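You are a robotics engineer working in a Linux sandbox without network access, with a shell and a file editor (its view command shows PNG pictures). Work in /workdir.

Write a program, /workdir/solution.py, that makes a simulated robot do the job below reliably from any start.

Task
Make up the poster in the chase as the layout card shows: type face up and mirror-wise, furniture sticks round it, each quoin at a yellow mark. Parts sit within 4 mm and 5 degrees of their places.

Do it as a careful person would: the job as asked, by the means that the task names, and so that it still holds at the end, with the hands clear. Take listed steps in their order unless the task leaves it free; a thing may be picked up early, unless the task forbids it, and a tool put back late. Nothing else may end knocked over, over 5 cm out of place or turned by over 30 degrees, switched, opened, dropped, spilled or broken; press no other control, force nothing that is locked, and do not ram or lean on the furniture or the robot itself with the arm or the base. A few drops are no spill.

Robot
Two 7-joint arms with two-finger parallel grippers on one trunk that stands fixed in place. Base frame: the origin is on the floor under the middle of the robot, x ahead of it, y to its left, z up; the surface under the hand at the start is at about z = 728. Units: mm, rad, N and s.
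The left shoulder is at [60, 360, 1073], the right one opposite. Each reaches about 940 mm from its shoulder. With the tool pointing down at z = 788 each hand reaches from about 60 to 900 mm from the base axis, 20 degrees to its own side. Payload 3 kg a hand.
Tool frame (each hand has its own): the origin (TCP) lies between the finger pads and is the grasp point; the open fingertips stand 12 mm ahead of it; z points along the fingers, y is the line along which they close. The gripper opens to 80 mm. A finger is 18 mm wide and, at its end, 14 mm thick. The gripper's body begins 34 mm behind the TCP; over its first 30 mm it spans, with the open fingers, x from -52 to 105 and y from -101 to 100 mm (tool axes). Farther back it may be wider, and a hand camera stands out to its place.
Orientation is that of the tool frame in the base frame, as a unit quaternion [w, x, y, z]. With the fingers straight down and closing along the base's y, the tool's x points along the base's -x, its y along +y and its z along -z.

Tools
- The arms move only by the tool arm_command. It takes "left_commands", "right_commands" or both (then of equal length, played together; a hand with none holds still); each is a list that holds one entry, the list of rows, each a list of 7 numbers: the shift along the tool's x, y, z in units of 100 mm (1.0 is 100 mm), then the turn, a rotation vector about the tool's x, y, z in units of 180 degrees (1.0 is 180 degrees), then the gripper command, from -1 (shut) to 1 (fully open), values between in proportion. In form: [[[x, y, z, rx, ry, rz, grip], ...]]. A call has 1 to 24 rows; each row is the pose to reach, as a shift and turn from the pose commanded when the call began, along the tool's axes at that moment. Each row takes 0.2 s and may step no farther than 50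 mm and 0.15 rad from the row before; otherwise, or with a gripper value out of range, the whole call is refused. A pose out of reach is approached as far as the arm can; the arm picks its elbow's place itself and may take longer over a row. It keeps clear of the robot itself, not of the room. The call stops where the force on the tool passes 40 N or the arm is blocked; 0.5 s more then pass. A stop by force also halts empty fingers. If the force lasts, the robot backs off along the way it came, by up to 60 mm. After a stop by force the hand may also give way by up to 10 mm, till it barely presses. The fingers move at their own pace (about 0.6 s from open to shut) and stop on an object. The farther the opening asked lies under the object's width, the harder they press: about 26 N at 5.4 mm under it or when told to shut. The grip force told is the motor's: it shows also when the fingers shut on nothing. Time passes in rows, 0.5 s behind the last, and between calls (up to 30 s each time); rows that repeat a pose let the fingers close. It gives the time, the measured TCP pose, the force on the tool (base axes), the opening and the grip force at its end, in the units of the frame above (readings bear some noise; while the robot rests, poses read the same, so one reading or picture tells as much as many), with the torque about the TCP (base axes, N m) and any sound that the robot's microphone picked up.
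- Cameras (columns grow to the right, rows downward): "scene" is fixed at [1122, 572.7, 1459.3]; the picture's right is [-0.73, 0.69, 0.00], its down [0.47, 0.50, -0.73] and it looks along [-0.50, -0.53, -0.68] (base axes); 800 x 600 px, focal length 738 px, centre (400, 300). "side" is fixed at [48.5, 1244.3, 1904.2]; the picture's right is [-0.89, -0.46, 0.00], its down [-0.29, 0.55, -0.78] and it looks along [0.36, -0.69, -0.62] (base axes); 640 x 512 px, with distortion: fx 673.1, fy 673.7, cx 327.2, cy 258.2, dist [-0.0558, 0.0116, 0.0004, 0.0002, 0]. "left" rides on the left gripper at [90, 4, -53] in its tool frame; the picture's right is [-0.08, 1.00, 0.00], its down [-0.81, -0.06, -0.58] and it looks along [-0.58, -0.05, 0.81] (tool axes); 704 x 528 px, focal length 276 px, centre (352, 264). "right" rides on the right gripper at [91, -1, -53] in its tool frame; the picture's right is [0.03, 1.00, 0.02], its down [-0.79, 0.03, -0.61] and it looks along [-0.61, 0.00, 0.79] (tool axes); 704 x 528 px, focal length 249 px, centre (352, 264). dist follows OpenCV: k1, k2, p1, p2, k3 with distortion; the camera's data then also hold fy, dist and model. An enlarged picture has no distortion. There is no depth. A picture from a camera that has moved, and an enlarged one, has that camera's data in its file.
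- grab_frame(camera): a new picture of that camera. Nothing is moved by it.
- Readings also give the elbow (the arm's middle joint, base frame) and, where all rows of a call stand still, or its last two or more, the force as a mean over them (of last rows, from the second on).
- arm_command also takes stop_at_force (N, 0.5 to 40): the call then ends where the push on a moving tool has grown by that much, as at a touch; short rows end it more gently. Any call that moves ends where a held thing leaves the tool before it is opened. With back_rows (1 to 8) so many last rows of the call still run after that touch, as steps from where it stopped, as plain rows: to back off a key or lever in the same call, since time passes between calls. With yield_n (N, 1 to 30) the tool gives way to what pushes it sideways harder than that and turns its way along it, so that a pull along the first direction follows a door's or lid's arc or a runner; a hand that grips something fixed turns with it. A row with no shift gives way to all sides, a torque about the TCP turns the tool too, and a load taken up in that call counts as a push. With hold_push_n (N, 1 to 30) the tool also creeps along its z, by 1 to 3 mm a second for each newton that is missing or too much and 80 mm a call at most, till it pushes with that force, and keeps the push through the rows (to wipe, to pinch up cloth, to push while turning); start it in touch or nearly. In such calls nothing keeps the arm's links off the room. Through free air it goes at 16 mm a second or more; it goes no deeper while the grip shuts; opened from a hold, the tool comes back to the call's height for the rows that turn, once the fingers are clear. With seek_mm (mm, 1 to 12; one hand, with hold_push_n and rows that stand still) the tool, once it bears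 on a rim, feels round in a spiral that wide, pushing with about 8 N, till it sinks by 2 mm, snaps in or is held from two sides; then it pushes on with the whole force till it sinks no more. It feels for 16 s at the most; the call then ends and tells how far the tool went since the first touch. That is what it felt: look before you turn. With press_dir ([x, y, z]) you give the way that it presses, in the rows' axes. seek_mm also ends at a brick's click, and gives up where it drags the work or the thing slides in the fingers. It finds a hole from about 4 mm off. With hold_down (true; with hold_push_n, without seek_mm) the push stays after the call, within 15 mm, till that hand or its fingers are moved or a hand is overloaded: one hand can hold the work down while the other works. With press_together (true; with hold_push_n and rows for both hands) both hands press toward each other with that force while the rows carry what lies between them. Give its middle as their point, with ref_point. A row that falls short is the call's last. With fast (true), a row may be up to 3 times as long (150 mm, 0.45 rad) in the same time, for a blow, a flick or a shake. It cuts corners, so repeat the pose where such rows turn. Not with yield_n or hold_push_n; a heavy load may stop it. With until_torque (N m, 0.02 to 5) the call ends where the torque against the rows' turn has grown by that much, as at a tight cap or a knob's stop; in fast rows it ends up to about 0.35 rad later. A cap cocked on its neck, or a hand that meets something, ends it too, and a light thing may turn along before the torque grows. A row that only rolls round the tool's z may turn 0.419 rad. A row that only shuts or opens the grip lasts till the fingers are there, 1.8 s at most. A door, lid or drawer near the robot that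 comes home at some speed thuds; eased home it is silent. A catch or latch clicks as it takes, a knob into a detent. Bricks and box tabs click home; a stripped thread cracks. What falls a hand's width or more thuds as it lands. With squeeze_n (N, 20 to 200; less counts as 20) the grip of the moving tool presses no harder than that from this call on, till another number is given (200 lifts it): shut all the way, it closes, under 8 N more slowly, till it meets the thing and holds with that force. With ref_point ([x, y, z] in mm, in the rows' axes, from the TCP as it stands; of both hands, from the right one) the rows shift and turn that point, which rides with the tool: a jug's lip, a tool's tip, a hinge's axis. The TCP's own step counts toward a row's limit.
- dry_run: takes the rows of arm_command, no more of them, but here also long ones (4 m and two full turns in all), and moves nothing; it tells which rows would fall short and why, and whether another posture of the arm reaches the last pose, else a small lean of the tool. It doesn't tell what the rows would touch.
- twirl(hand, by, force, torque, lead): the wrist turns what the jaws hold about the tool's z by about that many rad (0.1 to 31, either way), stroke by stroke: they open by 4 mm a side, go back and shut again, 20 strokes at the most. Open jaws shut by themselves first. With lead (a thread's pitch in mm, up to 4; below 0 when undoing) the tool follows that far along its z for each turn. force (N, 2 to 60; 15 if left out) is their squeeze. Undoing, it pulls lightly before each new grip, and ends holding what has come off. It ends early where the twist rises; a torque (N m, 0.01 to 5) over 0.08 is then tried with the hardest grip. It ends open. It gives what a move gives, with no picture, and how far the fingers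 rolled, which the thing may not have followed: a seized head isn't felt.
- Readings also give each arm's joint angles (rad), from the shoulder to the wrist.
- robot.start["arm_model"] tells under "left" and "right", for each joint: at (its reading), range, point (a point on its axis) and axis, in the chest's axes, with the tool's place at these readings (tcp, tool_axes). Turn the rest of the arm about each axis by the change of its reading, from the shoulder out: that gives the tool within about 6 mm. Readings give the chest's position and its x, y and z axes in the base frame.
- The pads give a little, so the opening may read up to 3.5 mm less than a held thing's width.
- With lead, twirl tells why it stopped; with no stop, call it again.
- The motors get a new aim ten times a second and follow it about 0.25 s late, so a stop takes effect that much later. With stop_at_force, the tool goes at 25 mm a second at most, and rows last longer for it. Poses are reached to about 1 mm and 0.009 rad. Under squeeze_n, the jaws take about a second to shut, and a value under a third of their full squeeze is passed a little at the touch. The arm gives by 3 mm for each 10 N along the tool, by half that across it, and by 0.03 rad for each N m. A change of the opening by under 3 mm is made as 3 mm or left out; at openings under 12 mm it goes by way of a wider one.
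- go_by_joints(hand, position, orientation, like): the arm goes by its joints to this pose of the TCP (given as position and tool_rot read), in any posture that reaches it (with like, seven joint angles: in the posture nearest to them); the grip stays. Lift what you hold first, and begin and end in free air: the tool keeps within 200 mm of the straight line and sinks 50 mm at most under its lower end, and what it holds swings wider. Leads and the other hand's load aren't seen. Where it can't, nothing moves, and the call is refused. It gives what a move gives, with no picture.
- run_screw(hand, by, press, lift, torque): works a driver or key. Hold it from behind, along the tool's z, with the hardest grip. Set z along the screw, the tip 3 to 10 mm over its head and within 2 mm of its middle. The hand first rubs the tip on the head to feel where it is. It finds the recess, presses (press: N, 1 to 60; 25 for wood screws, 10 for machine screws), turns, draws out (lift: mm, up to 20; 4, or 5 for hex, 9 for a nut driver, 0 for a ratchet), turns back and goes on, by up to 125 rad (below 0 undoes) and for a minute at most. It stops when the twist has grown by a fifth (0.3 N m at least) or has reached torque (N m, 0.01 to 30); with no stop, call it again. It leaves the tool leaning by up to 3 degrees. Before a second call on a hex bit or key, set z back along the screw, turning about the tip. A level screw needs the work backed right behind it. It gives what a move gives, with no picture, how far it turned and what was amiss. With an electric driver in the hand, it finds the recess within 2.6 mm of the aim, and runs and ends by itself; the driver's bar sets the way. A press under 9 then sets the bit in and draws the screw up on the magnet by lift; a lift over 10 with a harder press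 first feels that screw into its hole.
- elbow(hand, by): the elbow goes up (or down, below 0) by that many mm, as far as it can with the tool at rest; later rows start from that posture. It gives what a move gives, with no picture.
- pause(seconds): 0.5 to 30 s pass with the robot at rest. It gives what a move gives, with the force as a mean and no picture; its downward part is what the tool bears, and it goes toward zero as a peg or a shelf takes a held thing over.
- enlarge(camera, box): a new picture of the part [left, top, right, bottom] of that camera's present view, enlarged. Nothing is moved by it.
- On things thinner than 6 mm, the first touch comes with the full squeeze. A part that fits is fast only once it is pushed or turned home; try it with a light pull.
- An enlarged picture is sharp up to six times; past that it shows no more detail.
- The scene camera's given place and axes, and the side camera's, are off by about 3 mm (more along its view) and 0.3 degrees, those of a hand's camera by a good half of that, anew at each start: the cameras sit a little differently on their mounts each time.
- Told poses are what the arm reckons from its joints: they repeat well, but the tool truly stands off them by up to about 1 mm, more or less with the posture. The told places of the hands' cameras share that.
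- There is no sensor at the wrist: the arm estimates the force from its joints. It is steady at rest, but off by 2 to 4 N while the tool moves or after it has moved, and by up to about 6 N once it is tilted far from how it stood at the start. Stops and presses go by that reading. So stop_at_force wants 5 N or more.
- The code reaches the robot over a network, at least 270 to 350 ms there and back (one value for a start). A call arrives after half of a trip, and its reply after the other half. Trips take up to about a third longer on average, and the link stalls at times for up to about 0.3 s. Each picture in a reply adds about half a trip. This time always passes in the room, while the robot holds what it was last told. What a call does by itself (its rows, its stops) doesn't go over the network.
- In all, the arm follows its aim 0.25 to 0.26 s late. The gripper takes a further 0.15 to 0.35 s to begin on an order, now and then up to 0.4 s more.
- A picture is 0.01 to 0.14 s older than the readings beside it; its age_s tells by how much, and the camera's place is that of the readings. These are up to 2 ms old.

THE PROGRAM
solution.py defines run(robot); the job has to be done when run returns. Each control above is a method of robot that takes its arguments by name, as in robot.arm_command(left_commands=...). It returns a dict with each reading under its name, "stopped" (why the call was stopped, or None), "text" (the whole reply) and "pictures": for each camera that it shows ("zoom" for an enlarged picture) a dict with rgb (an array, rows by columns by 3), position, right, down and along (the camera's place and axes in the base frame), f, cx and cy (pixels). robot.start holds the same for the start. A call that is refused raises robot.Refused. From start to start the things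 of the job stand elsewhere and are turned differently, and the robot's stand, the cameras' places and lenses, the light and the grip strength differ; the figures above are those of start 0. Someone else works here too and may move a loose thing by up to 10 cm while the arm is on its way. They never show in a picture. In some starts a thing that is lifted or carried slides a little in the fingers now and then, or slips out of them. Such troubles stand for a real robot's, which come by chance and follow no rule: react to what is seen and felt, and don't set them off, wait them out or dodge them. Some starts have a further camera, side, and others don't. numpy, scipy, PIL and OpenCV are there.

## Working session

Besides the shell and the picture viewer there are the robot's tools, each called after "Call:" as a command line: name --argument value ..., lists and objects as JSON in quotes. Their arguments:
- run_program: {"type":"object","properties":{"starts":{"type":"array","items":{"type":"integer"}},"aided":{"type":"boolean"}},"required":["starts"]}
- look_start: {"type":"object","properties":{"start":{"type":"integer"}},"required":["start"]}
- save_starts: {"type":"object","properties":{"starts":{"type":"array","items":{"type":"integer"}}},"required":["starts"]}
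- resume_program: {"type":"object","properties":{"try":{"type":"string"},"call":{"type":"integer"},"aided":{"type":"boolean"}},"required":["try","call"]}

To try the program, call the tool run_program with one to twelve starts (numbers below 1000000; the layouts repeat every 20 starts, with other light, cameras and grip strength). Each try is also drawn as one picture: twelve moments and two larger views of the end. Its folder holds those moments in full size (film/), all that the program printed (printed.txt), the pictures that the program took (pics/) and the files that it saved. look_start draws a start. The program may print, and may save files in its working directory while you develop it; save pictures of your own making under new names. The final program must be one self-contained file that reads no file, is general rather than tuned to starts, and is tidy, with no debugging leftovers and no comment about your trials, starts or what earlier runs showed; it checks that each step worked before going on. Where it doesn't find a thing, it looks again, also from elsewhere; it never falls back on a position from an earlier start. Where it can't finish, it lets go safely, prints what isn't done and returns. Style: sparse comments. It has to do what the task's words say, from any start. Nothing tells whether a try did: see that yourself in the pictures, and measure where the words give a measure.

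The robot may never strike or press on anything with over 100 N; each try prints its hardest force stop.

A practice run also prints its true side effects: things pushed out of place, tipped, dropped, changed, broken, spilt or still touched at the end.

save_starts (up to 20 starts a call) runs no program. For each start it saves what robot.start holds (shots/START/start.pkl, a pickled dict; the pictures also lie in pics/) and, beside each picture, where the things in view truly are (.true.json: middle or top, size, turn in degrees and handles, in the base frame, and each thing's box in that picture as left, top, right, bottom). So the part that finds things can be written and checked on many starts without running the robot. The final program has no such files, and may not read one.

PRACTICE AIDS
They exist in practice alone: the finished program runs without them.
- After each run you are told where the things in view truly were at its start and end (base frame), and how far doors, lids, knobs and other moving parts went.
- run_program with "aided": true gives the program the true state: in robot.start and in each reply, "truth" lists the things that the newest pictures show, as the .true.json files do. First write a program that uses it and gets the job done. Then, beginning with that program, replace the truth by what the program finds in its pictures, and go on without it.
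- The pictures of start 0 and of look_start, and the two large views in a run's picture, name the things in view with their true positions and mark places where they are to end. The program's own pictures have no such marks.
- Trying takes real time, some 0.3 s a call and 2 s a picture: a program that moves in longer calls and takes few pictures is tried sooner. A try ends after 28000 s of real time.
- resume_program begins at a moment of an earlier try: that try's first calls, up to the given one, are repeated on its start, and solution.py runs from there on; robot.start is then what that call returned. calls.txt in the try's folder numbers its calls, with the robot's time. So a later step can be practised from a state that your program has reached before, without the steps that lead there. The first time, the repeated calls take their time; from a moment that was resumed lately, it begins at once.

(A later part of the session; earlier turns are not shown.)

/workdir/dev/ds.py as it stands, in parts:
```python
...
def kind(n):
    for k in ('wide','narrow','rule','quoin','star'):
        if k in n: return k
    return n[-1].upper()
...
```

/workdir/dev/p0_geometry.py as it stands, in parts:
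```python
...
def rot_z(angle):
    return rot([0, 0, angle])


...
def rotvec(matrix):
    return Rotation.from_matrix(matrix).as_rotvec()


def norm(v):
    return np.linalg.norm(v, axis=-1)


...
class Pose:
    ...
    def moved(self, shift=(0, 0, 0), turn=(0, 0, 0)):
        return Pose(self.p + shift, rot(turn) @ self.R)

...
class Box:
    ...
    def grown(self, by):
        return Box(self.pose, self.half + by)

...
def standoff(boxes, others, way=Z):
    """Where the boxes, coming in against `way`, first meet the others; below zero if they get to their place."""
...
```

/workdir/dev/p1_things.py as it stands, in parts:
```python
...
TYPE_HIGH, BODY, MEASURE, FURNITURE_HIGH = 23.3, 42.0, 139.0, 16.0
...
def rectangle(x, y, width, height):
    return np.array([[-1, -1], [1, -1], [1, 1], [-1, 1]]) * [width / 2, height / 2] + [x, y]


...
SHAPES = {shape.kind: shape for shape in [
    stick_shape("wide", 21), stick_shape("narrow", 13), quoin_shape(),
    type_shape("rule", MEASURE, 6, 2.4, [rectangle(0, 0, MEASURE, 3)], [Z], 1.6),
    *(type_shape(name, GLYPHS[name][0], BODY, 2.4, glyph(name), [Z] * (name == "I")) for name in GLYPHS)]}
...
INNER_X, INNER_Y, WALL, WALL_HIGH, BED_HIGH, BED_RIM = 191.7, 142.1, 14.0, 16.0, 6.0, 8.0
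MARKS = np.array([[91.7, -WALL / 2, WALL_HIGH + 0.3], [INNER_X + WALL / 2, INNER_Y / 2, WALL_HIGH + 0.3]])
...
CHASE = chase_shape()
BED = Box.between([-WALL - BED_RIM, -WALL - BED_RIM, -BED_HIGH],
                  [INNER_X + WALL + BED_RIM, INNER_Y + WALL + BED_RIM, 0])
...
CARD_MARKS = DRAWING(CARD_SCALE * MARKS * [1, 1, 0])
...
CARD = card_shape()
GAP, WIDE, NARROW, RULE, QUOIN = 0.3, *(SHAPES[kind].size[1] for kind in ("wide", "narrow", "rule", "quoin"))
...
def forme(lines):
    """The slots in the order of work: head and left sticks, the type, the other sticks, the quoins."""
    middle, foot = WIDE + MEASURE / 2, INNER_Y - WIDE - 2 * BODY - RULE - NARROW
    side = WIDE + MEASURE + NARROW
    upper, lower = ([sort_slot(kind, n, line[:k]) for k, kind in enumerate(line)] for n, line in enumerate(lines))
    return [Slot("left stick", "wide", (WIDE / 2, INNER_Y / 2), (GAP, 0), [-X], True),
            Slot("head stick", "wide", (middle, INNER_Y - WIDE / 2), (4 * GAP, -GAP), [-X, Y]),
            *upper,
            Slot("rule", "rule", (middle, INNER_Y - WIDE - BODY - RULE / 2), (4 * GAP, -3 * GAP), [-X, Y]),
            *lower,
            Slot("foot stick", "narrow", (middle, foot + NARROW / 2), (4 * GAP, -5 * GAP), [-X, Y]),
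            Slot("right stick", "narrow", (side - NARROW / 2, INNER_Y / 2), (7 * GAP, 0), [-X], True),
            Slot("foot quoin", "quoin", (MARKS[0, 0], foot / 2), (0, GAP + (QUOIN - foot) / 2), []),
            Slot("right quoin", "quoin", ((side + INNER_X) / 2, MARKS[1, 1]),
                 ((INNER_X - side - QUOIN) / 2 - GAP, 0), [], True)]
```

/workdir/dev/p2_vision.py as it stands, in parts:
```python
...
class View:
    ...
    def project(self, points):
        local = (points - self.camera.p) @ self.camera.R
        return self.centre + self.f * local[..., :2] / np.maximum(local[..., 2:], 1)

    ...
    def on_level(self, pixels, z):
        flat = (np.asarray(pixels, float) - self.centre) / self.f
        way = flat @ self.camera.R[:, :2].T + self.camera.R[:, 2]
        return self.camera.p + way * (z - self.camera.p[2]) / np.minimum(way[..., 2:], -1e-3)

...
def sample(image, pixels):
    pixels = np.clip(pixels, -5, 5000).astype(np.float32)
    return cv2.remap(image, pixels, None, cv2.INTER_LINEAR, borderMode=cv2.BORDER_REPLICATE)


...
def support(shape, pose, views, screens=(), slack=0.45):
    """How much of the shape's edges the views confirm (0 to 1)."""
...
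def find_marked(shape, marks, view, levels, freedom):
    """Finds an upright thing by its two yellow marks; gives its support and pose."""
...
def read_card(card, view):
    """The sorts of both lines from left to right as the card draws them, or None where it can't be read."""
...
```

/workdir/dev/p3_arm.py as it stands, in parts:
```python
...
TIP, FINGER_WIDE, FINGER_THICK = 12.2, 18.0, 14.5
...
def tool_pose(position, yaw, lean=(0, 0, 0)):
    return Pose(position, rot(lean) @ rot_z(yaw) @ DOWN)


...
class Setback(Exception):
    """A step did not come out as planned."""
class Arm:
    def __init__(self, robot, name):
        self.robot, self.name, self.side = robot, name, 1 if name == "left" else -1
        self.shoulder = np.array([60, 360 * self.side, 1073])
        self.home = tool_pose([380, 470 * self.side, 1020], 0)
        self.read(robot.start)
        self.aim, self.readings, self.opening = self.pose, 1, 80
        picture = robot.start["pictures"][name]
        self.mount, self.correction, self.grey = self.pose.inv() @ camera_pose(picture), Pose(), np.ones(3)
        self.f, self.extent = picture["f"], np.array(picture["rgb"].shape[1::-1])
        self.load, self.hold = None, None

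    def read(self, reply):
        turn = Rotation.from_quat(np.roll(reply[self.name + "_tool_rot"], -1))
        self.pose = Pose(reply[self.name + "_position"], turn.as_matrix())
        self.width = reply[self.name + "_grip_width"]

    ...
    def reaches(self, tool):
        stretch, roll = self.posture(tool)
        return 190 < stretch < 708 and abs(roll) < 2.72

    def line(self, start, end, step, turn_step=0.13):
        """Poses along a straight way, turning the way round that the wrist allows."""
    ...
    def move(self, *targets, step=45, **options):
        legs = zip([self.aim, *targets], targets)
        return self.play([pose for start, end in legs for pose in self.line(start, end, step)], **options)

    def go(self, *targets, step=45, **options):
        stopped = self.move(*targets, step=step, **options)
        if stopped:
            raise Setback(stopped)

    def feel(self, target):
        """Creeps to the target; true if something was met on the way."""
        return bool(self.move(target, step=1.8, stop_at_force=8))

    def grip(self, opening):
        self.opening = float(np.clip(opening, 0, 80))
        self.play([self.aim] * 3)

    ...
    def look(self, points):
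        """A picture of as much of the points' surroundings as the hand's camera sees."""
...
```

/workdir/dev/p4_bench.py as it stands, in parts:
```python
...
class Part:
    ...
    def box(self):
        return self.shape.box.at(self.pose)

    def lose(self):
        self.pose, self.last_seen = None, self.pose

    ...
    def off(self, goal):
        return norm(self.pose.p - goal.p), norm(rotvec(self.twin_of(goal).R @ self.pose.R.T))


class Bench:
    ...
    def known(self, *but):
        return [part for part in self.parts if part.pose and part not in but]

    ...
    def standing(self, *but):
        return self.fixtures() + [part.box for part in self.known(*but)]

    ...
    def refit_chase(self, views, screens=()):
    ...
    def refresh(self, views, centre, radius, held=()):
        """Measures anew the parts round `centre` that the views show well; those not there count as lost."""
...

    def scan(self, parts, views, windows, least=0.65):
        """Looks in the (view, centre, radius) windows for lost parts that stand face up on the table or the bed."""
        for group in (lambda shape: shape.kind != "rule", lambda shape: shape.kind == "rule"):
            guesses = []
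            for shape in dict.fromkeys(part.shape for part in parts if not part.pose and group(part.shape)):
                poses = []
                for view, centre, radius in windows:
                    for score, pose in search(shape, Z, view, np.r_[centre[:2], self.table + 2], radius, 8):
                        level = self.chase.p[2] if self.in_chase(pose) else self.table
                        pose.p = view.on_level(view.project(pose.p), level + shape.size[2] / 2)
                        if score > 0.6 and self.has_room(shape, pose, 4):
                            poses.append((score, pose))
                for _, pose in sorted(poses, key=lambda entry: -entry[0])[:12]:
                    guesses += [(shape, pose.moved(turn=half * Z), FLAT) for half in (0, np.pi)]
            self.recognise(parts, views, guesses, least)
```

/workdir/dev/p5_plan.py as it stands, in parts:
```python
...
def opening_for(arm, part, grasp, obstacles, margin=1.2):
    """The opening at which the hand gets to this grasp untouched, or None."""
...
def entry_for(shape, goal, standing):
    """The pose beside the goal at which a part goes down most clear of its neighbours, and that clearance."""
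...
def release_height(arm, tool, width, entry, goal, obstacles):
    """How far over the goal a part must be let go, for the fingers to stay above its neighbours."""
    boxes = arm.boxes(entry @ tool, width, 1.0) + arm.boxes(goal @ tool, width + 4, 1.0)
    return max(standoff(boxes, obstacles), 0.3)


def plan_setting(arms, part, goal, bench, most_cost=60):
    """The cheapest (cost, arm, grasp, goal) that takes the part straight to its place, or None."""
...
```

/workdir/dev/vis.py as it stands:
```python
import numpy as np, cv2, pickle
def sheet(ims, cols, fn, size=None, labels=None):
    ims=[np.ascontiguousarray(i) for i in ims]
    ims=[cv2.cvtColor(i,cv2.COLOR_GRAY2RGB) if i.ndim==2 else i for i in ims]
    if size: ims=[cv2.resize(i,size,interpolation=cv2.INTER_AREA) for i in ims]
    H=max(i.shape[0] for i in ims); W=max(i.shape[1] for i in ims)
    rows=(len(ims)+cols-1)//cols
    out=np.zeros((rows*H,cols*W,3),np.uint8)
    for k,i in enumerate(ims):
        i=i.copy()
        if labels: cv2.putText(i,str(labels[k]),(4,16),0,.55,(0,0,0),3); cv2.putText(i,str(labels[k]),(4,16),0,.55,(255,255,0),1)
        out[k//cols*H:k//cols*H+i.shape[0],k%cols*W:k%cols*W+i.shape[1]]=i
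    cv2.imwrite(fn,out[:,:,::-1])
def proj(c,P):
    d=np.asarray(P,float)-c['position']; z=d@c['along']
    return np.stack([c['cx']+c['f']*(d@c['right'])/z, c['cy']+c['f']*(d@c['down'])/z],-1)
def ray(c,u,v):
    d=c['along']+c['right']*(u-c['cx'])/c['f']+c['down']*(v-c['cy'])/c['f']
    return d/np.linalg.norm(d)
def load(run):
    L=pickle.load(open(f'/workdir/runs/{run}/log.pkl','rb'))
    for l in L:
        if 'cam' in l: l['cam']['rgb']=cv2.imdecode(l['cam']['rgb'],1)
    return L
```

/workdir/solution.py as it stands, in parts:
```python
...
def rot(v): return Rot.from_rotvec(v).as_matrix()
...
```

```bash
cd /workdir && sed -i 's/2.4, \[rectangle(0, 0, MEASURE, 3)\], \[Z\], 1.6)/3, [rectangle(0, 0, MEASURE, 3)], [Z], 2)/' dev/p1_things.py && python3 - <<'E'
s=open('/workdir/dev/p4_bench.py').read()
s=s.replace('''    def scan(self, parts, views, windows, least=0.65):''','''    def scan(self, parts, views, windows):''')
s=s.replace('''        for group in (lambda shape: shape.kind != "rule", lambda shape: shape.kind == "rule"):
''','''        # The rule comes last: any long edge that is left over resembles it.
        for kinds, least in ((set(SHAPES) - {"rule"}, 0.62), ({"rule"}, 0.5)):
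''').replace("and group(part.shape)):","and part.shape.kind in kinds):")
open('/workdir/dev/p4_bench.py','w').write(s)
E
cat > dev/p6_job.py <<'E'
# ---------------------------------------------------------------- the job

IN_HAND = (3, 0.4, 3, 0.01, 0.2, 0.015)


def square(centre, half_x, half_y=None):
    return centre + np.c_[rectangle(0, 0, 2 * half_x, 2 * (half_y or half_x)), np.zeros(4)]


class Compositor:
    def __init__(self, robot):
        self.arms = [Arm(robot, "left"), Arm(robot, "right")]
        self.bench, self.slots, self.ground = Bench(), [], None

    # -- getting about

    def cruising_height(self, arm, poses):
        obstacles, heights = self.bench.obstacles(), []
        for tool in poses:
            boxes = arm.boxes(tool, max(arm.opening, arm.width), 7)
            if arm.load:
                boxes.append(arm.load.shape.box.grown(7).at(tool @ arm.hold))
            lowest = min(box.corners()[:, 2].min() for box in boxes)
            heights.append(tool.p[2] + max(standoff(boxes, obstacles), self.bench.table + 25 - lowest))
        return max(heights)

    def travel(self, arm, target):
        """Up, across and down, as low as is clear, bending toward the robot where the card is in the way."""
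        for other in self.arms:
            if other is not arm and target is not arm.home:
                self.park(other)
        start, routes = arm.aim, []
        straight = arm.line(start, target, 30)
        for bend in (0, 50, 100, 170):
            middle = straight[len(straight) // 2].moved(-bend * X)
            poses = [start, *arm.line(start, middle, 20), *arm.line(middle, target, 20)]
            height = self.cruising_height(arm, poses)
            routes.append((max(height, min(start.p[2], target.p[2])) + 0.15 * bend, height, middle))
        _, height, middle = min(routes, key=lambda route: route[0])
        raised = [pose.moved(max(height - pose.p[2], 0) * Z) for pose in (start, middle, target)]
        arm.go(*raised, target, step=22 if arm.load else 45)

    def park(self, arm):
        if norm(arm.aim.p - arm.home.p) > 20:
            self.travel(arm, arm.home)

    def overlook(self, arm, eye, yaw, tip, points):
        """A picture of the points from `eye`, with the camera tipped down by `tip`; None if out of reach."""
        tool = tool_pose((0, 0, 0), yaw, rot_z(yaw) @ Y * tip)
        tool = tool.moved(eye - tool(arm.mount.p))
        if not arm.reaches(tool) or self.cruising_height(arm, [tool]) > tool.p[2]:
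            return None
        arm.opening = 80
        self.travel(arm, tool)
        return arm.look(points)

    # -- the first look round

    def sweep(self, arm, shift=0):
        """Pictures that cover this arm's half of the bench."""
        table, views = self.bench.table, []
        for far, y in ((0, 390), (1, 390), (1, 120), (0, 120)):
            y = arm.side * (y + shift)
            eye, middle = [(480, 610)[far] - abs(shift), y, table + 350], [(470, 740)[far], y, table]
            views.append(self.overlook(arm, eye, 0, (0.45, 0.1)[far], square(middle, 170, 240)))
        return [view for view in views if view]

    def scan(self, views):
        windows = [(view, view.on_level(view.extent / 2, self.bench.table), 260) for view in views]
        self.bench.scan(self.bench.parts, views, windows)

    def find_chase(self, views):
        levels = self.bench.table + BED_HIGH + np.arange(-21, 22, 3)
        found = [find_marked(CHASE, MARKS, view, levels, (20, 20, 10, 0.002, 0.002, 0.5)) for view in views]
        score, pose = max(found, key=lambda pair: pair[0])
        LOG("chase", score, pose and pose.p, level=2)  #DBG
        if score > 0.6:
            self.bench.chase, self.bench.table = pose, pose.p[2] - BED_HIGH

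    def study_card(self, arm):
        bench = self.bench
        for x, y in ((570, 0), (570, 130), (570, -130), (500, 0), (640, 60), (640, -60)):
            eye = np.array([x, bench.card.p[1] if bench.card else y, bench.table + 310])
            view = self.overlook(arm, eye, 0, -0.45, square([x + 300, y, bench.table], 3000))
            score, pose = find_marked(CARD, CARD_MARKS, view, [bench.table], (20, 20, 4, 0.01, 0.01, 0.5))
            LOG("card", score, pose and pose.p, level=2)  #DBG
            if score > 0.55:
                view = arm.look(pose(CARD.points))
                bench.card = fit(CARD, pose, [view], (2, 2, 2, 0.005, 0.005, 0.01))
                lines = read_card(bench.card, view)
                if lines:
                    self.slots = forme(lines)
                    return
        raise Setback("the layout card could not be read")

    def calibrate(self, arm, views):
        """Sees the chase from three sides and touches its bed, to learn how the camera sits on this hand."""
        bench = self.bench
        middle, close = bench.chase([INNER_X / 2, INNER_Y / 2, 0]), []
        for turn in (0, 1.4, 2.8):
            yaw = bench.chase.yaw + np.pi / 2 - arm.side * turn
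            eye = middle + rot_z(yaw) @ [-75, 0, 165]
            close.append(self.overlook(arm, eye, yaw, 0.1, BED.at(bench.chase).corners()))
        close = [view for view in close if view]
        touch = tool_pose(middle + TIP * Z, bench.chase.yaw + np.pi / 2 - arm.side * np.pi / 2)
        arm.opening = 40
        self.travel(arm, touch.moved(25 * Z))
        if not arm.feel(touch.moved(-14 * Z)):
            raise Setback("the bed of the chase was not felt")
        floor = arm.pose.p[2] - TIP
        arm.go(arm.aim.moved(40 * Z))
        bench.chase, correction = calibrate(bench.chase, views + close, floor)
        bench.table, arm.correction = bench.chase.p[2] - BED_HIGH, arm.correction @ correction
        patch = np.vstack([square(middle, 30), square(middle, 15)])
        arm.grey[:] = np.median([sample(view.rgb, view.project(patch)[None])[0] for view in close], (0, 1))
        LOG("calibrated", arm.name, "%.2f %.2f" % (floor, floor - middle[2]), bench.chase.p, correction.p, 1000 * rotvec(correction.R), "%.2f" % support(CHASE, bench.chase, close), len(close))  #DBG

    def survey(self):
        for arm in self.arms:
            self.park(arm)
        for shift in (0, -70, 70):
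            sweeps = {arm: self.sweep(arm, shift) for arm in self.arms}
            self.find_chase(sum(sweeps.values(), []))
            if self.bench.chase:
                break
        else:
            raise Setback("the chase was not found")
        self.study_card(self.arms[1])
        for arm in reversed(self.arms):
            self.calibrate(arm, sweeps[arm])
        for views in sweeps.values():
            self.scan(views)
        corners = np.vstack([box.corners() for box in [BED.at(self.bench.chase)] + [p.box for p in self.bench.known()]])
        self.ground = cv2.convexHull(corners[:, :2].astype(np.float32))

    # -- handling one part

    def pick(self, arm, part, grasp):
        bench, before = self.bench, part.pose
        arm.opening = 80
        self.travel(arm, (before @ grasp.approach).moved(42 * Z))
        view = arm.look(part.box.grown([45, 45, 5]).corners())
        self.review([view], before.p, 70)
        if not part.pose or norm(part.pose.p - before.p) > 8 or norm(rotvec(part.pose.R @ before.R.T)) > 0.2:
            raise Setback(f"the {part.shape.kind} has moved")
        tool, opening = part.pose @ grasp.approach, opening_for(arm, part, grasp, bench.obstacles(part), 0.7)
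        if not opening:
            raise Setback(f"no room for the fingers at the {part.shape.kind}")
        back = -tool.R[:, 2]
        above = tool.moved(back * (standoff(arm.boxes(tool, 0, 6)[:2], [part.box])))
        above = above.moved(back * max(bench.table + TYPE_HIGH + TIP + 4 - above.p[2], 0) / back[2])
        arm.grip(opening)
        arm.go(above.moved(8 * back), above, step=12)
        arm.rebase()
        if arm.feel(tool) and norm(arm.pose.p - tool.p) > 1.5:
            raise Setback(f"the fingers met something at the {part.shape.kind}")
        arm.grip(grasp.width - 6)
        LOG("   gripped", arm.width - grasp.width, arm.pose.p - tool.p, level=2)  #DBG
        if not -3.5 < arm.width - grasp.width < 2:
            arm.grip(opening)
            part.lose()
            raise Setback(f"the {part.shape.kind} is not in the fingers")
        arm.load, arm.hold, arm.span, part.pose = part, grasp.tool.inv(), grasp.width, None
        arm.go(arm.aim.moved(20 * Z), step=7)

    def refit_hold(self, arm, view):
        """Measures how the part sits in the fingers: it may have slid or swung."""
        shape, rated = arm.load.shape, []
        for swing, slide in itertools.product((0, 0.15, -0.15, 0.35, -0.35), (0 * Z, 4 * Z, 4 * X, -4 * X)):
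            guess = arm.pose @ Pose(slide + 8 * Z, rot(swing * Y)) @ Pose(-8 * Z) @ arm.hold
            pose = fit(shape, guess, [view], IN_HAND, (3, 3, 2, 1.2, 0.8, 0.8), axes=arm.pose.R)
            rated.append((support(shape, pose, [view]), pose))
            if rated[-1][0] > 0.85:
                break
        score, pose = max(rated, key=lambda pair: pair[0])
        LOG("   hold %.2f" % score, len(rated), (arm.pose.inv() @ pose).p - arm.hold.p, 100 * rotvec((arm.pose.inv() @ pose).R @ arm.hold.R.T), level=1 if len(rated) > 1 else 2)  #DBG
        if score < 0.5 or not arm.holds():
            raise Setback(f"the {shape.kind} is not seen in the fingers")
        arm.hold = arm.pose.inv() @ pose

    def lower(self, arm, entry):
        """Lets the held part down to `entry`, trying a little to either side where it catches."""
        tool, diagonal = arm.hold.inv(), self.bench.chase.R @ [1, -1, 0]
        boxes = [arm.load.shape.box.grown(4).at(entry)] + arm.boxes(entry @ tool, arm.span, 3)
        clear = max(standoff(boxes, self.bench.obstacles()), 3)
        arm.go((entry @ tool).moved(max(arm.aim.p[2] - entry(tool.p)[2], clear + 6) * Z), step=10)
        for aside in (0, 0.7, -0.7, 1.4, -1.4):
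            target = (entry @ tool).moved(aside * diagonal)
            arm.go(target.moved((clear + 6) * Z), target.moved(clear * Z), step=4)
            arm.rebase()
            if not arm.feel(target) or arm.pose.p[2] < target.p[2] + 1.5:
                return
            LOG("   caught", aside, arm.pose.p - target.p)  #DBG
        raise Setback(f"the {arm.load.shape.kind} does not go down")

    def set_down(self, arm, goal, pushes=(), in_chase=False):
        """Puts the held part at the goal, first pushing it up to its neighbours in the given chase directions."""
        bench, part, chase = self.bench, arm.load, self.bench.chase
        hover = goal @ arm.hold.inv()
        self.travel(arm, hover.moved((self.cruising_height(arm, [hover]) - hover.p[2]) * Z))
        held = part.shape.box.at(arm.pose @ arm.hold)
        view = arm.look(np.vstack([held.grown(10).corners(), square(goal.p, 70)]))
        self.refit_hold(arm, view)
        held = [part.shape.box.grown(1).at(arm.pose @ arm.hold)]
        if in_chase:
            bench.refit_chase([view], held)
            goal = bench.chase @ chase.inv() @ goal
        tool = arm.hold.inv()
        entry, gap = entry_for(part.shape, goal, bench.standing())
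        height = release_height(arm, tool, arm.span, entry, goal, bench.obstacles())
        LOG("   entry", (entry.p - goal.p) @ bench.chase.R, "gap %.1f height %.1f" % (gap, height), level=2)  #DBG
        if gap < 0 or height > 19:
            raise Setback(f"no way in for the {part.shape.kind}")
        self.lower(arm, entry.moved(height * Z))
        here = (entry @ tool).moved(height * Z)
        for push in pushes:
            way = bench.chase.R @ push
            here = here.moved(((goal.p - entry.p) @ way - 0.2) * way)
            arm.go(here.moved(1.4 * way), here.moved(1.4 * way), here, step=1.2)
        if not arm.holds():
            raise Setback(f"the {part.shape.kind} slipped")
        part.pose, arm.load = (arm.pose @ arm.hold).moved(-height * Z), None
        arm.grip(arm.span + 4)
        arm.go(arm.aim.moved(20 * Z), step=7)
        arm.opening = 80
        arm.go(arm.aim.moved(35 * Z), step=12)
        view = arm.look(np.vstack([part.box.grown(20).corners(), square(goal.p, 80)]))
        if in_chase:
            bench.refit_chase([view])
        self.review([view], goal.p, 80)

    def review(self, views, centre, radius):
        """Measures the parts round `centre`, and looks close by for those that are gone."""
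        before = self.bench.known()
        self.bench.refresh(views, centre, radius)
        for part in before:
            if not part.pose:
                self.bench.scan([part], views, [(view, part.last_seen.p, 40) for view in views])

    # -- the forme

    def occupant(self, slot):
        for part in self.bench.known():
            if part.shape is slot.shape:
                distance, angle = part.off(self.bench.chase @ slot.place)
                if distance < 3.3 and angle < 0.06:
                    return part
        return None

    def fill(self, slot):
        bench = self.bench
        seated = [self.occupant(other) for other in self.slots]
        goal = bench.chase @ slot.packed
        plans = [(plan, part) for part in bench.known(*seated) if part.shape is slot.shape
                 for plan in [plan_setting(self.arms, part, goal, bench)] if plan]
        if not plans:
            raise Setback("no plan")
        (cost, arm, grasp, goal), part = min(plans, key=lambda entry: entry[0][0])
        LOG(slot.name, arm.name, "cost %.1f" % cost, grasp.tool.p, part.pose.p.round(), level=2)  #DBG
        self.pick(arm, part, grasp)
        self.set_down(arm, goal, slot.pushes, True)
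        LOG("   set", slot.name, part.pose and (bench.chase.inv()(part.pose.p) - slot.packed.p), part.pose and "%.3f" % part.off(goal)[1], level=2)  #DBG

    def recover(self):
        for arm in self.arms:
            if arm.load:
                arm.grip(arm.span + 6)
                arm.load = None
            if arm.aim.p[2] < self.bench.table + 70:
                arm.move(arm.aim.moved(50 * Z), step=10)

    def work(self):
        self.survey()
        LOG("missing", [part.shape.kind for part in self.bench.parts if not part.pose])  #DBG
        for slot in self.slots:
            for attempt in range(3):
                if self.occupant(slot):
                    break
                try:
                    if any(not part.pose for part in self.bench.parts if part.shape is slot.shape):
                        for arm in self.arms:
                            self.scan(self.sweep(arm))
                    self.fill(slot)
                except Setback as setback:
                    LOG("SETBACK", slot.name, setback)  #DBG
                    self.recover()
        for arm in self.arms:
            self.park(arm)
        LOG("open", [slot.name for slot in self.slots if not self.occupant(slot)])  #DBG


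def run(robot):
    Compositor(robot).work()
E
python3 - <<'E'
s=open('/workdir/dev/p3_arm.py').read()
s=s.replace("self.load, self.hold = None, None","self.load, self.hold, self.span = None, None, 0")
s=s.replace('''    def feel(self, target):
        """Creeps to the target; true if something was met on the way."""
        return bool(self.move(target, step=1.8, stop_at_force=8))
''','''    def rebase(self):
        """Counts the next move from where the tool stands: going on the same way, friction keeps its offset."""
        self.aim = self.pose

    def feel(self, target):
        """Creeps to the target; true if something was met on the way."""
        stopped = self.move(target, step=1.8, stop_at_force=8)
        if self.load and not self.holds():
            raise Setback("the part slipped")
        return bool(stopped)

    def holds(self):
        return self.width > self.span - 4
''')
open('/workdir/dev/p3_arm.py','w').write(s)
E
cat > dev/hook.py <<'E'


# ======== development hook
import pickle as _pickle, traceback as _tb
np.set_printoptions(precision=2, suppress=True, linewidth=200)
_CALLS, _LINES = [], []
def LOG(*a, level=1):
    _LINES.append((level, len(_CALLS) - 1, ' '.join(str(x) for x in a)))
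def _strip(r):
    r = dict(r); r['pictures'] = {k: {a: b for a, b in p.items() if a != 'rgb'} for k, p in r.get('pictures', {}).items()}
    return r
class _Rec:
    def __init__(s, robot):
        s._r, s.start, s.Refused = robot, robot.start, robot.Refused
        _CALLS.append(('start', {}, _strip(robot.start)))
    def __getattr__(s, name):
        def call(**kw):
            try: r = getattr(s._r, name)(**kw)
            except s.Refused as e:
                _CALLS.append((name, kw, str(e))); LOG('REFUSED', e); raise
            _CALLS.append((name, kw, _strip(r))); r = dict(r); r.pop('truth', None)
            return r
        return call
_run = run
_JOB = []
_init = Compositor.__init__
def _keep(self, robot):
    _init(self, robot); _JOB.append(self)
Compositor.__init__ = _keep
def run(robot):
    rec = _Rec(robot)
    try: _run(rec)
    except Exception: LOG('CRASH', _tb.format_exc()); print('CRASH')
    finally:
        b = _JOB[0].bench
        if 'truth' in robot.start: rec.grab_frame(camera='scene')
        end = dict(chase=b.chase and (b.chase.p, b.chase.R), parts=[(p.shape.kind, p.pose and (p.pose.p, p.pose.R)) for p in b.parts])
        _pickle.dump((_CALLS, _LINES, end), open('log.pkl', 'wb'))
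E
cat > dev/build.py <<'E'
import sys,glob
src=''.join(open(f).read() for f in sorted(glob.glob('/workdir/dev/p[0-9]_*.py')))
if 'final' in sys.argv: src=''.join(l for l in src.splitlines(True) if not l.rstrip().endswith('#DBG'))
else: src+=open('/workdir/dev/hook.py').read()+''.join(open(f).read() for f in sys.argv[1:])
open('/workdir/solution.py','w').write(src); compile(src,'s','exec'); print(len(src.splitlines()),'lines')
E
python3 dev/build.py; cat > tmp/t8.py <<'E'
exec(open('dev/ds.py').read())
class A(Arm):
    def __init__(s,name): s.name=name; s.side=1 if name=='left' else -1; s.shoulder=np.array([60,360*s.side,1073])
ARMS=[A('left'),A('right')]
def benches():
    for r,(cp,cR,card,table,parts) in pickle.load(open('tmp/benches.pkl','rb')).items():
        b=Bench(); b.chase=Pose(cp,cR); b.card=card and Pose(*card); b.table=table
        for p,(k,q) in zip(b.parts,parts): p.pose=q and Pose(*q)
        yield r,b
LINES=[['T','N','I','R','P'],['star','E','L','A','S']]
if __name__=='__main__':
  for r,b in benches():
    done=[];out=[];t0=time.time()
    for s in forme(LINES):
        P=[p for p in b.parts if p.shape is s.shape and p not in done]; p=P[0]; goal=b.chase@s.packed
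        if p.pose:
            pl=plan_setting(ARMS,p,goal,b)
            if pl:
                e=entry_for(p.shape,pl[3],b.standing(p))[0]; h=release_height(pl[1],pl[2].tool,pl[2].width,e,pl[3],b.obstacles(p))
                out.append(f"{s.shape.kind[:2]}:{pl[1].name[0]}{pl[2].cost:.0f}/{h:.0f}")
            else: out.append(s.shape.kind[:2]+':NONE')
        p.pose=goal; done.append(p)
    print(r,' '.join(out),'%.0fs'%(time.time()-t0))
E
python3 tmp/t8.py
```

```text
1217 lines
0 wi:r0/10 T:l1/1 N:l1/1 I:r1/1 R:l1/1 P:l1/1 ru:r1/9 st:l1/1 E:l1/9 L:l1/9 A:l1/9 S:l1/9 na:r0/17 na:r7/10 qu:l0/10 qu:r0/10 7s
1 wi:r0/10 wi:r0/10 T:l1/1 N:l1/1 I:l1/1 R:r3/0 P:l1/1 st:l1/1 E:l1/9 L:l1/9 A:l1/9 S:l1/9 na:r0/17 na:r7/10 qu:l0/10 qu:r0/10 8s
2 wi:r0/10 wi:r0/10 T:r1/1 N:l1/1 I:l3/1 R:l6/3 P:l1/1 ru:r1/9 st:l1/1 E:l1/9 L:l10/10 A:l1/9 S:l1/9 na:r0/17 na:r7/10 qu:r0/10 qu:r0/10 9s
3 wi:r7/10 wi:r0/10 T:l1/1 I:l3/1 R:l1/1 P:l1/1 ru:r1/9 st:l1/1 E:l1/9 L:l1/9 A:l1/9 S:r1/9 na:r0/17 na:r7/10 qu:l0/10 qu:r0/10 8s
4 wi:r0/10 wi:r0/10 N:l1/1 I:l1/1 R:l1/9 P:l1/1 ru:r1/9 st:l1/1 E:l1/9 L:r1/9 A:l1/9 S:r1/9 na:r0/17 na:r7/10 qu:l0/10 qu:l0/10 8s
5 wi:r0/10 wi:r0/10 T:l1/1 I:l1/1 R:l1/1 P:l1/1 st:r1/1 E:l1/9 L:l1/9 A:r1/9 S:l1/9 na:r0/17 na:r7/10 qu:l0/10 qu:l0/10 7s
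6 wi:r30/8 wi:r0/10 T:l1/1 N:l1/1 P:l1/1 st:l1/1 E:l1/9 L:l1/9 A:l1/9 S:r1/9 na:r0/17 na:r7/10 qu:r0/10 qu:l0/10 7s
7 wi:r0/10 T:r1/1 N:r1/1 I:l1/1 R:r6/3 P:l1/1 st:l1/1 E:l1/9 L:l1/9 A:l1/9 S:r1/9 na:r0/17 na:r7/10 qu:l0/10 qu:r0/10 8s
9 wi:r0/10 wi:r0/10 T:l1/1 N:l1/1 I:l3/1 R:l1/1 P:l6/3 st:l1/1 E:l1/9 L:l1/9 A:r1/9 S:r1/9 na:l0/17 na:r7/10 qu:l0/10 qu:l0/10 7s
10 wi:NONE wi:r0/10 T:r1/1 N:l1/1 I:l1/1 R:l1/1 P:l1/1 st:l1/1 E:l1/9 L:l1/9 A:l1/9 S:l1/9 na:r0/17 na:r7/10 qu:l0/10 qu:r0/10 8s
11 wi:r0/10 wi:r0/10 T:r1/1 N:l1/1 I:l1/1 R:l1/1 P:l1/1 st:l1/1 E:l1/9 L:l1/9 A:l1/9 S:l1/9 qu:l0/10 qu:r0/10 6s
12 wi:r0/10 T:l1/1 N:l1/1 I:r3/1 R:l3/1 P:l1/1 ru:r1/9 st:r1/1 E:l1/9 L:l1/9 A:l1/9 S:l1/9 na:r0/17 na:r7/10 qu:r0/10 qu:l0/10 9s
```

```bash
cd /workdir && python3 - <<'E'
s=open('/workdir/dev/p1_things.py').read()
s=s.replace('''(middle, foot + NARROW / 2), (4 * GAP, -5 * GAP), [-X, Y])''','''(middle + 4 * GAP, foot + NARROW / 2), (0, -5 * GAP), [Y])''')
open('/workdir/dev/p1_things.py','w').write(s)
E
cat > dev/log.py <<'E'
import sys,pickle,glob,re
run=sys.argv[1]; level=int(sys.argv[2]) if len(sys.argv)>2 else 1
lo,hi=(int(sys.argv[3]),int(sys.argv[4])) if len(sys.argv)>3 else (0,1e9)
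for d in sorted(glob.glob(f'/workdir/runs/{run}'+('' if '_' in run else '_*'))):
    C,L,end=pickle.load(open(d+'/log.pkl','rb'))
    print('==',d.split('/')[-1],len(C),'calls',max(c[2].get('time',0) for c in C if isinstance(c[2],dict)),'s')
    for lv,n,t in L:
        if lv<=level and lo<=n<=hi: print(n,re.sub(r'(?<=\S) +',' ',t).replace('[ ','['))
E
python3 dev/build.py; wc -l dev/p*.py
```

```text
1217 lines
  116 dev/p0_geometry.py
  166 dev/p1_things.py
  244 dev/p2_vision.py
  145 dev/p3_arm.py
  133 dev/p4_bench.py
   82 dev/p5_plan.py
  293 dev/p6_job.py
 1179 total
```

Call:
run_program --starts '[0,1,2]' --aided true

```text
start 0: the program ran to its end; ended at 815 s after 387 calls; force stops 0; side effects: none; picture: runs/007_start0/film.png
truly, at the start (base frame, mm): wide furniture stick middle [829.0, -285.0, 736.0], turned -96.0 degrees; wide furniture stick middle [682.0, -183.0, 736.0], turned -89.0 degrees; poster letter t middle [615.0, 319.0, 740.0], turned -101.0 degrees; poster letter n middle [615.0, 209.0, 740.0], turned -94.0 degrees; poster letter i middle [502.0, -61.0, 740.0], turned 21.0 degrees; poster letter r middle [556.0, 260.0, 740.0], turned -157.0 degrees; poster letter p middle [539.0, 318.0, 740.0], turned -78.0 degrees; star ornament middle [530.0, 396.0, 740.0], turned 92.0 degrees; poster letter e middle [611.0, 382.0, 740.0], turned 76.0 degrees; poster letter l middle [700.0, 202.0, 740.0], turned -54.0 degrees; poster letter a middle [718.0, 279.0, 740.0], turned 94.0 degrees; poster letter s middle [495.0, 217.0, 740.0], turned 13.0 degrees; thick brass rule middle [633.0, -180.0, 740.0], turned 100.0 degrees; narrow furniture stick middle [670.0, -313.0, 736.0], turned -152.0 degrees; narrow furniture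 stick middle [574.0, -201.0, 736.0], turned -86.0 degrees; poster quoin middle [713.0, 401.0, 736.0], turned -10.0 degrees
truly, at the end (base frame, mm): wide furniture stick middle [722.0, 48.0, 742.0], turned -86.0 degrees; wide furniture stick middle [657.0, 124.0, 742.0], turned -176.0 degrees; poster letter t middle [687.0, 101.0, 746.0], turned -86.0 degrees; poster letter n middle [689.0, 70.0, 746.0], turned -86.0 degrees; poster letter i middle [691.0, 46.0, 746.0], turned 94.0 degrees; poster letter r middle [692.0, 22.0, 746.0], turned -86.0 degrees; poster letter p middle [694.0, -8.0, 746.0], turned -86.0 degrees; star ornament middle [639.0, 101.0, 746.0], turned -86.0 degrees; poster letter e middle [641.0, 75.0, 746.0], turned -86.0 degrees; poster letter l middle [643.0, 49.0, 746.0], turned -86.0 degrees; poster letter a middle [644.0, 19.0, 746.0], turned -86.0 degrees; poster letter s middle [646.0, -12.0, 746.0], turned -86.0 degrees; thick brass rule middle [667.0, 45.0, 746.0], turned -86.0 degrees; narrow furniture stick middle [667.0, -32.0, 742.0], turned -176.0 degrees; narrow furniture stick middle [615.0, 41.0, 742.0], turned -86.0 degrees; poster quoin middle [673.0, -13.0, 766.0], turned -164.0 degrees

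start 1: the program ran to its end; ended at 1251 s after 594 calls; force stops 0; side effects: none; picture: runs/007_start1/film.png
truly, at the start (base frame, mm): wide furniture stick middle [678.0, -263.0, 731.0], turned 153.0 degrees; wide furniture stick middle [667.0, -180.0, 731.0], turned 159.0 degrees; poster letter t middle [517.0, 246.0, 735.0], turned 110.0 degrees; poster letter n middle [663.0, 184.0, 735.0], turned -152.0 degrees; poster letter i middle [676.0, 246.0, 735.0], turned 28.0 degrees; poster letter r middle [440.0, -164.0, 735.0], turned -110.0 degrees; poster letter p middle [427.0, 311.0, 735.0], turned 74.0 degrees; star ornament middle [627.0, 250.0, 735.0], turned 7.0 degrees; poster letter e middle [501.0, 175.0, 735.0], turned 69.0 degrees; poster letter l middle [425.0, 181.0, 735.0], turned 82.0 degrees; poster letter a middle [562.0, 167.0, 735.0], turned 3.0 degrees; poster letter s middle [500.0, 313.0, 735.0], turned -20.0 degrees; thick brass rule middle [576.0, -265.0, 735.0], turned -85.0 degrees; narrow furniture stick middle [521.0, -291.0, 731.0], turned -91.0 degrees; narrow furniture stick middle [473.0, -231.0, 731.0], turned -104.0 degrees; poster quoin middle [582.0, 358.0, 732.0], turned -12.0 degrees
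truly, at the end (base frame, mm): wide furniture stick middle [579.0, 82.0, 737.0], turned 178.0 degrees; wide furniture stick middle [635.0, 0.0, 737.0], turned -92.0 degrees; poster letter t middle [606.0, 56.0, 741.0], turned -92.0 degrees; poster letter n middle [605.0, 25.0, 741.0], turned -92.0 degrees; poster letter i middle [604.0, 1.0, 741.0], turned -92.0 degrees; poster letter r middle [602.0, -23.0, 741.0], turned -92.0 degrees; poster letter p middle [601.0, -54.0, 741.0], turned -92.0 degrees; star ornament middle [556.0, 61.0, 741.0], turned -92.0 degrees; poster letter e middle [554.0, 35.0, 741.0], turned -92.0 degrees; poster letter l middle [553.0, 9.0, 741.0], turned -92.0 degrees; poster letter a middle [549.0, -43.0, 755.0], turned -57.0 degrees; poster letter s middle [550.0, -17.0, 752.0], turned 124.0 degrees; thick brass rule middle [579.0, 1.0, 741.0], turned 88.0 degrees; narrow furniture stick middle [527.0, 100.0, 752.0], turned 82.0 degrees; narrow furniture stick middle [511.0, -1.0, 737.0], turned -93.0 degrees; poster quoin middle [512.0, 4.0, 754.0], turned 88.0 degrees

start 2: the program ran to its end; ended at 718 s after 353 calls; force stops 0; side effects: none; picture: runs/007_start2/film.png
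truly, at the start (base frame, mm): wide furniture stick middle [468.0, -254.0, 746.0], turned -94.0 degrees; wide furniture stick middle [553.0, -271.0, 746.0], turned -131.0 degrees; poster letter t middle [724.0, -85.0, 750.0], turned -63.0 degrees; poster letter n middle [429.0, 52.0, 750.0], turned 47.0 degrees; poster letter i middle [422.0, 157.0, 750.0], turned -71.0 degrees; poster letter r middle [652.0, 221.0, 750.0], turned 106.0 degrees; poster letter p middle [546.0, 319.0, 750.0], turned 172.0 degrees; star ornament middle [628.0, 109.0, 750.0], turned 160.0 degrees; poster letter e middle [544.0, 106.0, 750.0], turned -108.0 degrees; poster letter l middle [734.0, -11.0, 750.0], turned -43.0 degrees; poster letter a middle [505.0, 170.0, 750.0], turned 96.0 degrees; poster letter s middle [642.0, 283.0, 750.0], turned -94.0 degrees; thick brass rule middle [643.0, -273.0, 750.0], turned 88.0 degrees; narrow furniture stick middle [750.0, -235.0, 746.0], turned -128.0 degrees; narrow furniture stick middle [554.0, -413.0, 746.0], turned -1.0 degrees; poster quoin middle [436.0, -55.0, 747.0], turned 99.0 degrees
truly, at the end (base frame, mm): wide furniture stick middle [578.0, 35.0, 752.0], turned -178.0 degrees; wide furniture stick middle [641.0, -42.0, 752.0], turned -88.0 degrees; poster letter t middle [607.0, 11.0, 756.0], turned -88.0 degrees; poster letter n middle [608.0, -20.0, 756.0], turned -88.0 degrees; poster letter i middle [609.0, -44.0, 756.0], turned -88.0 degrees; poster letter r middle [610.0, -67.0, 756.0], turned -88.0 degrees; poster letter p middle [611.0, -98.0, 756.0], turned -88.0 degrees; star ornament middle [559.0, 12.0, 756.0], turned -88.0 degrees; poster letter e middle [560.0, -13.0, 756.0], turned -88.0 degrees;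 poster letter l middle [561.0, -40.0, 756.0], turned -88.0 degrees; poster letter a middle [562.0, -69.0, 756.0], turned -88.0 degrees; poster letter s middle [563.0, -100.0, 756.0], turned -88.0 degrees; thick brass rule middle [585.0, -44.0, 756.0], turned -88.0 degrees; narrow furniture stick middle [583.0, -121.0, 752.0], turned 2.0 degrees; narrow furniture stick middle [534.0, -46.0, 752.0], turned 92.0 degrees; poster quoin middle [584.0, -135.0, 753.0], turned 2.0 degrees
```

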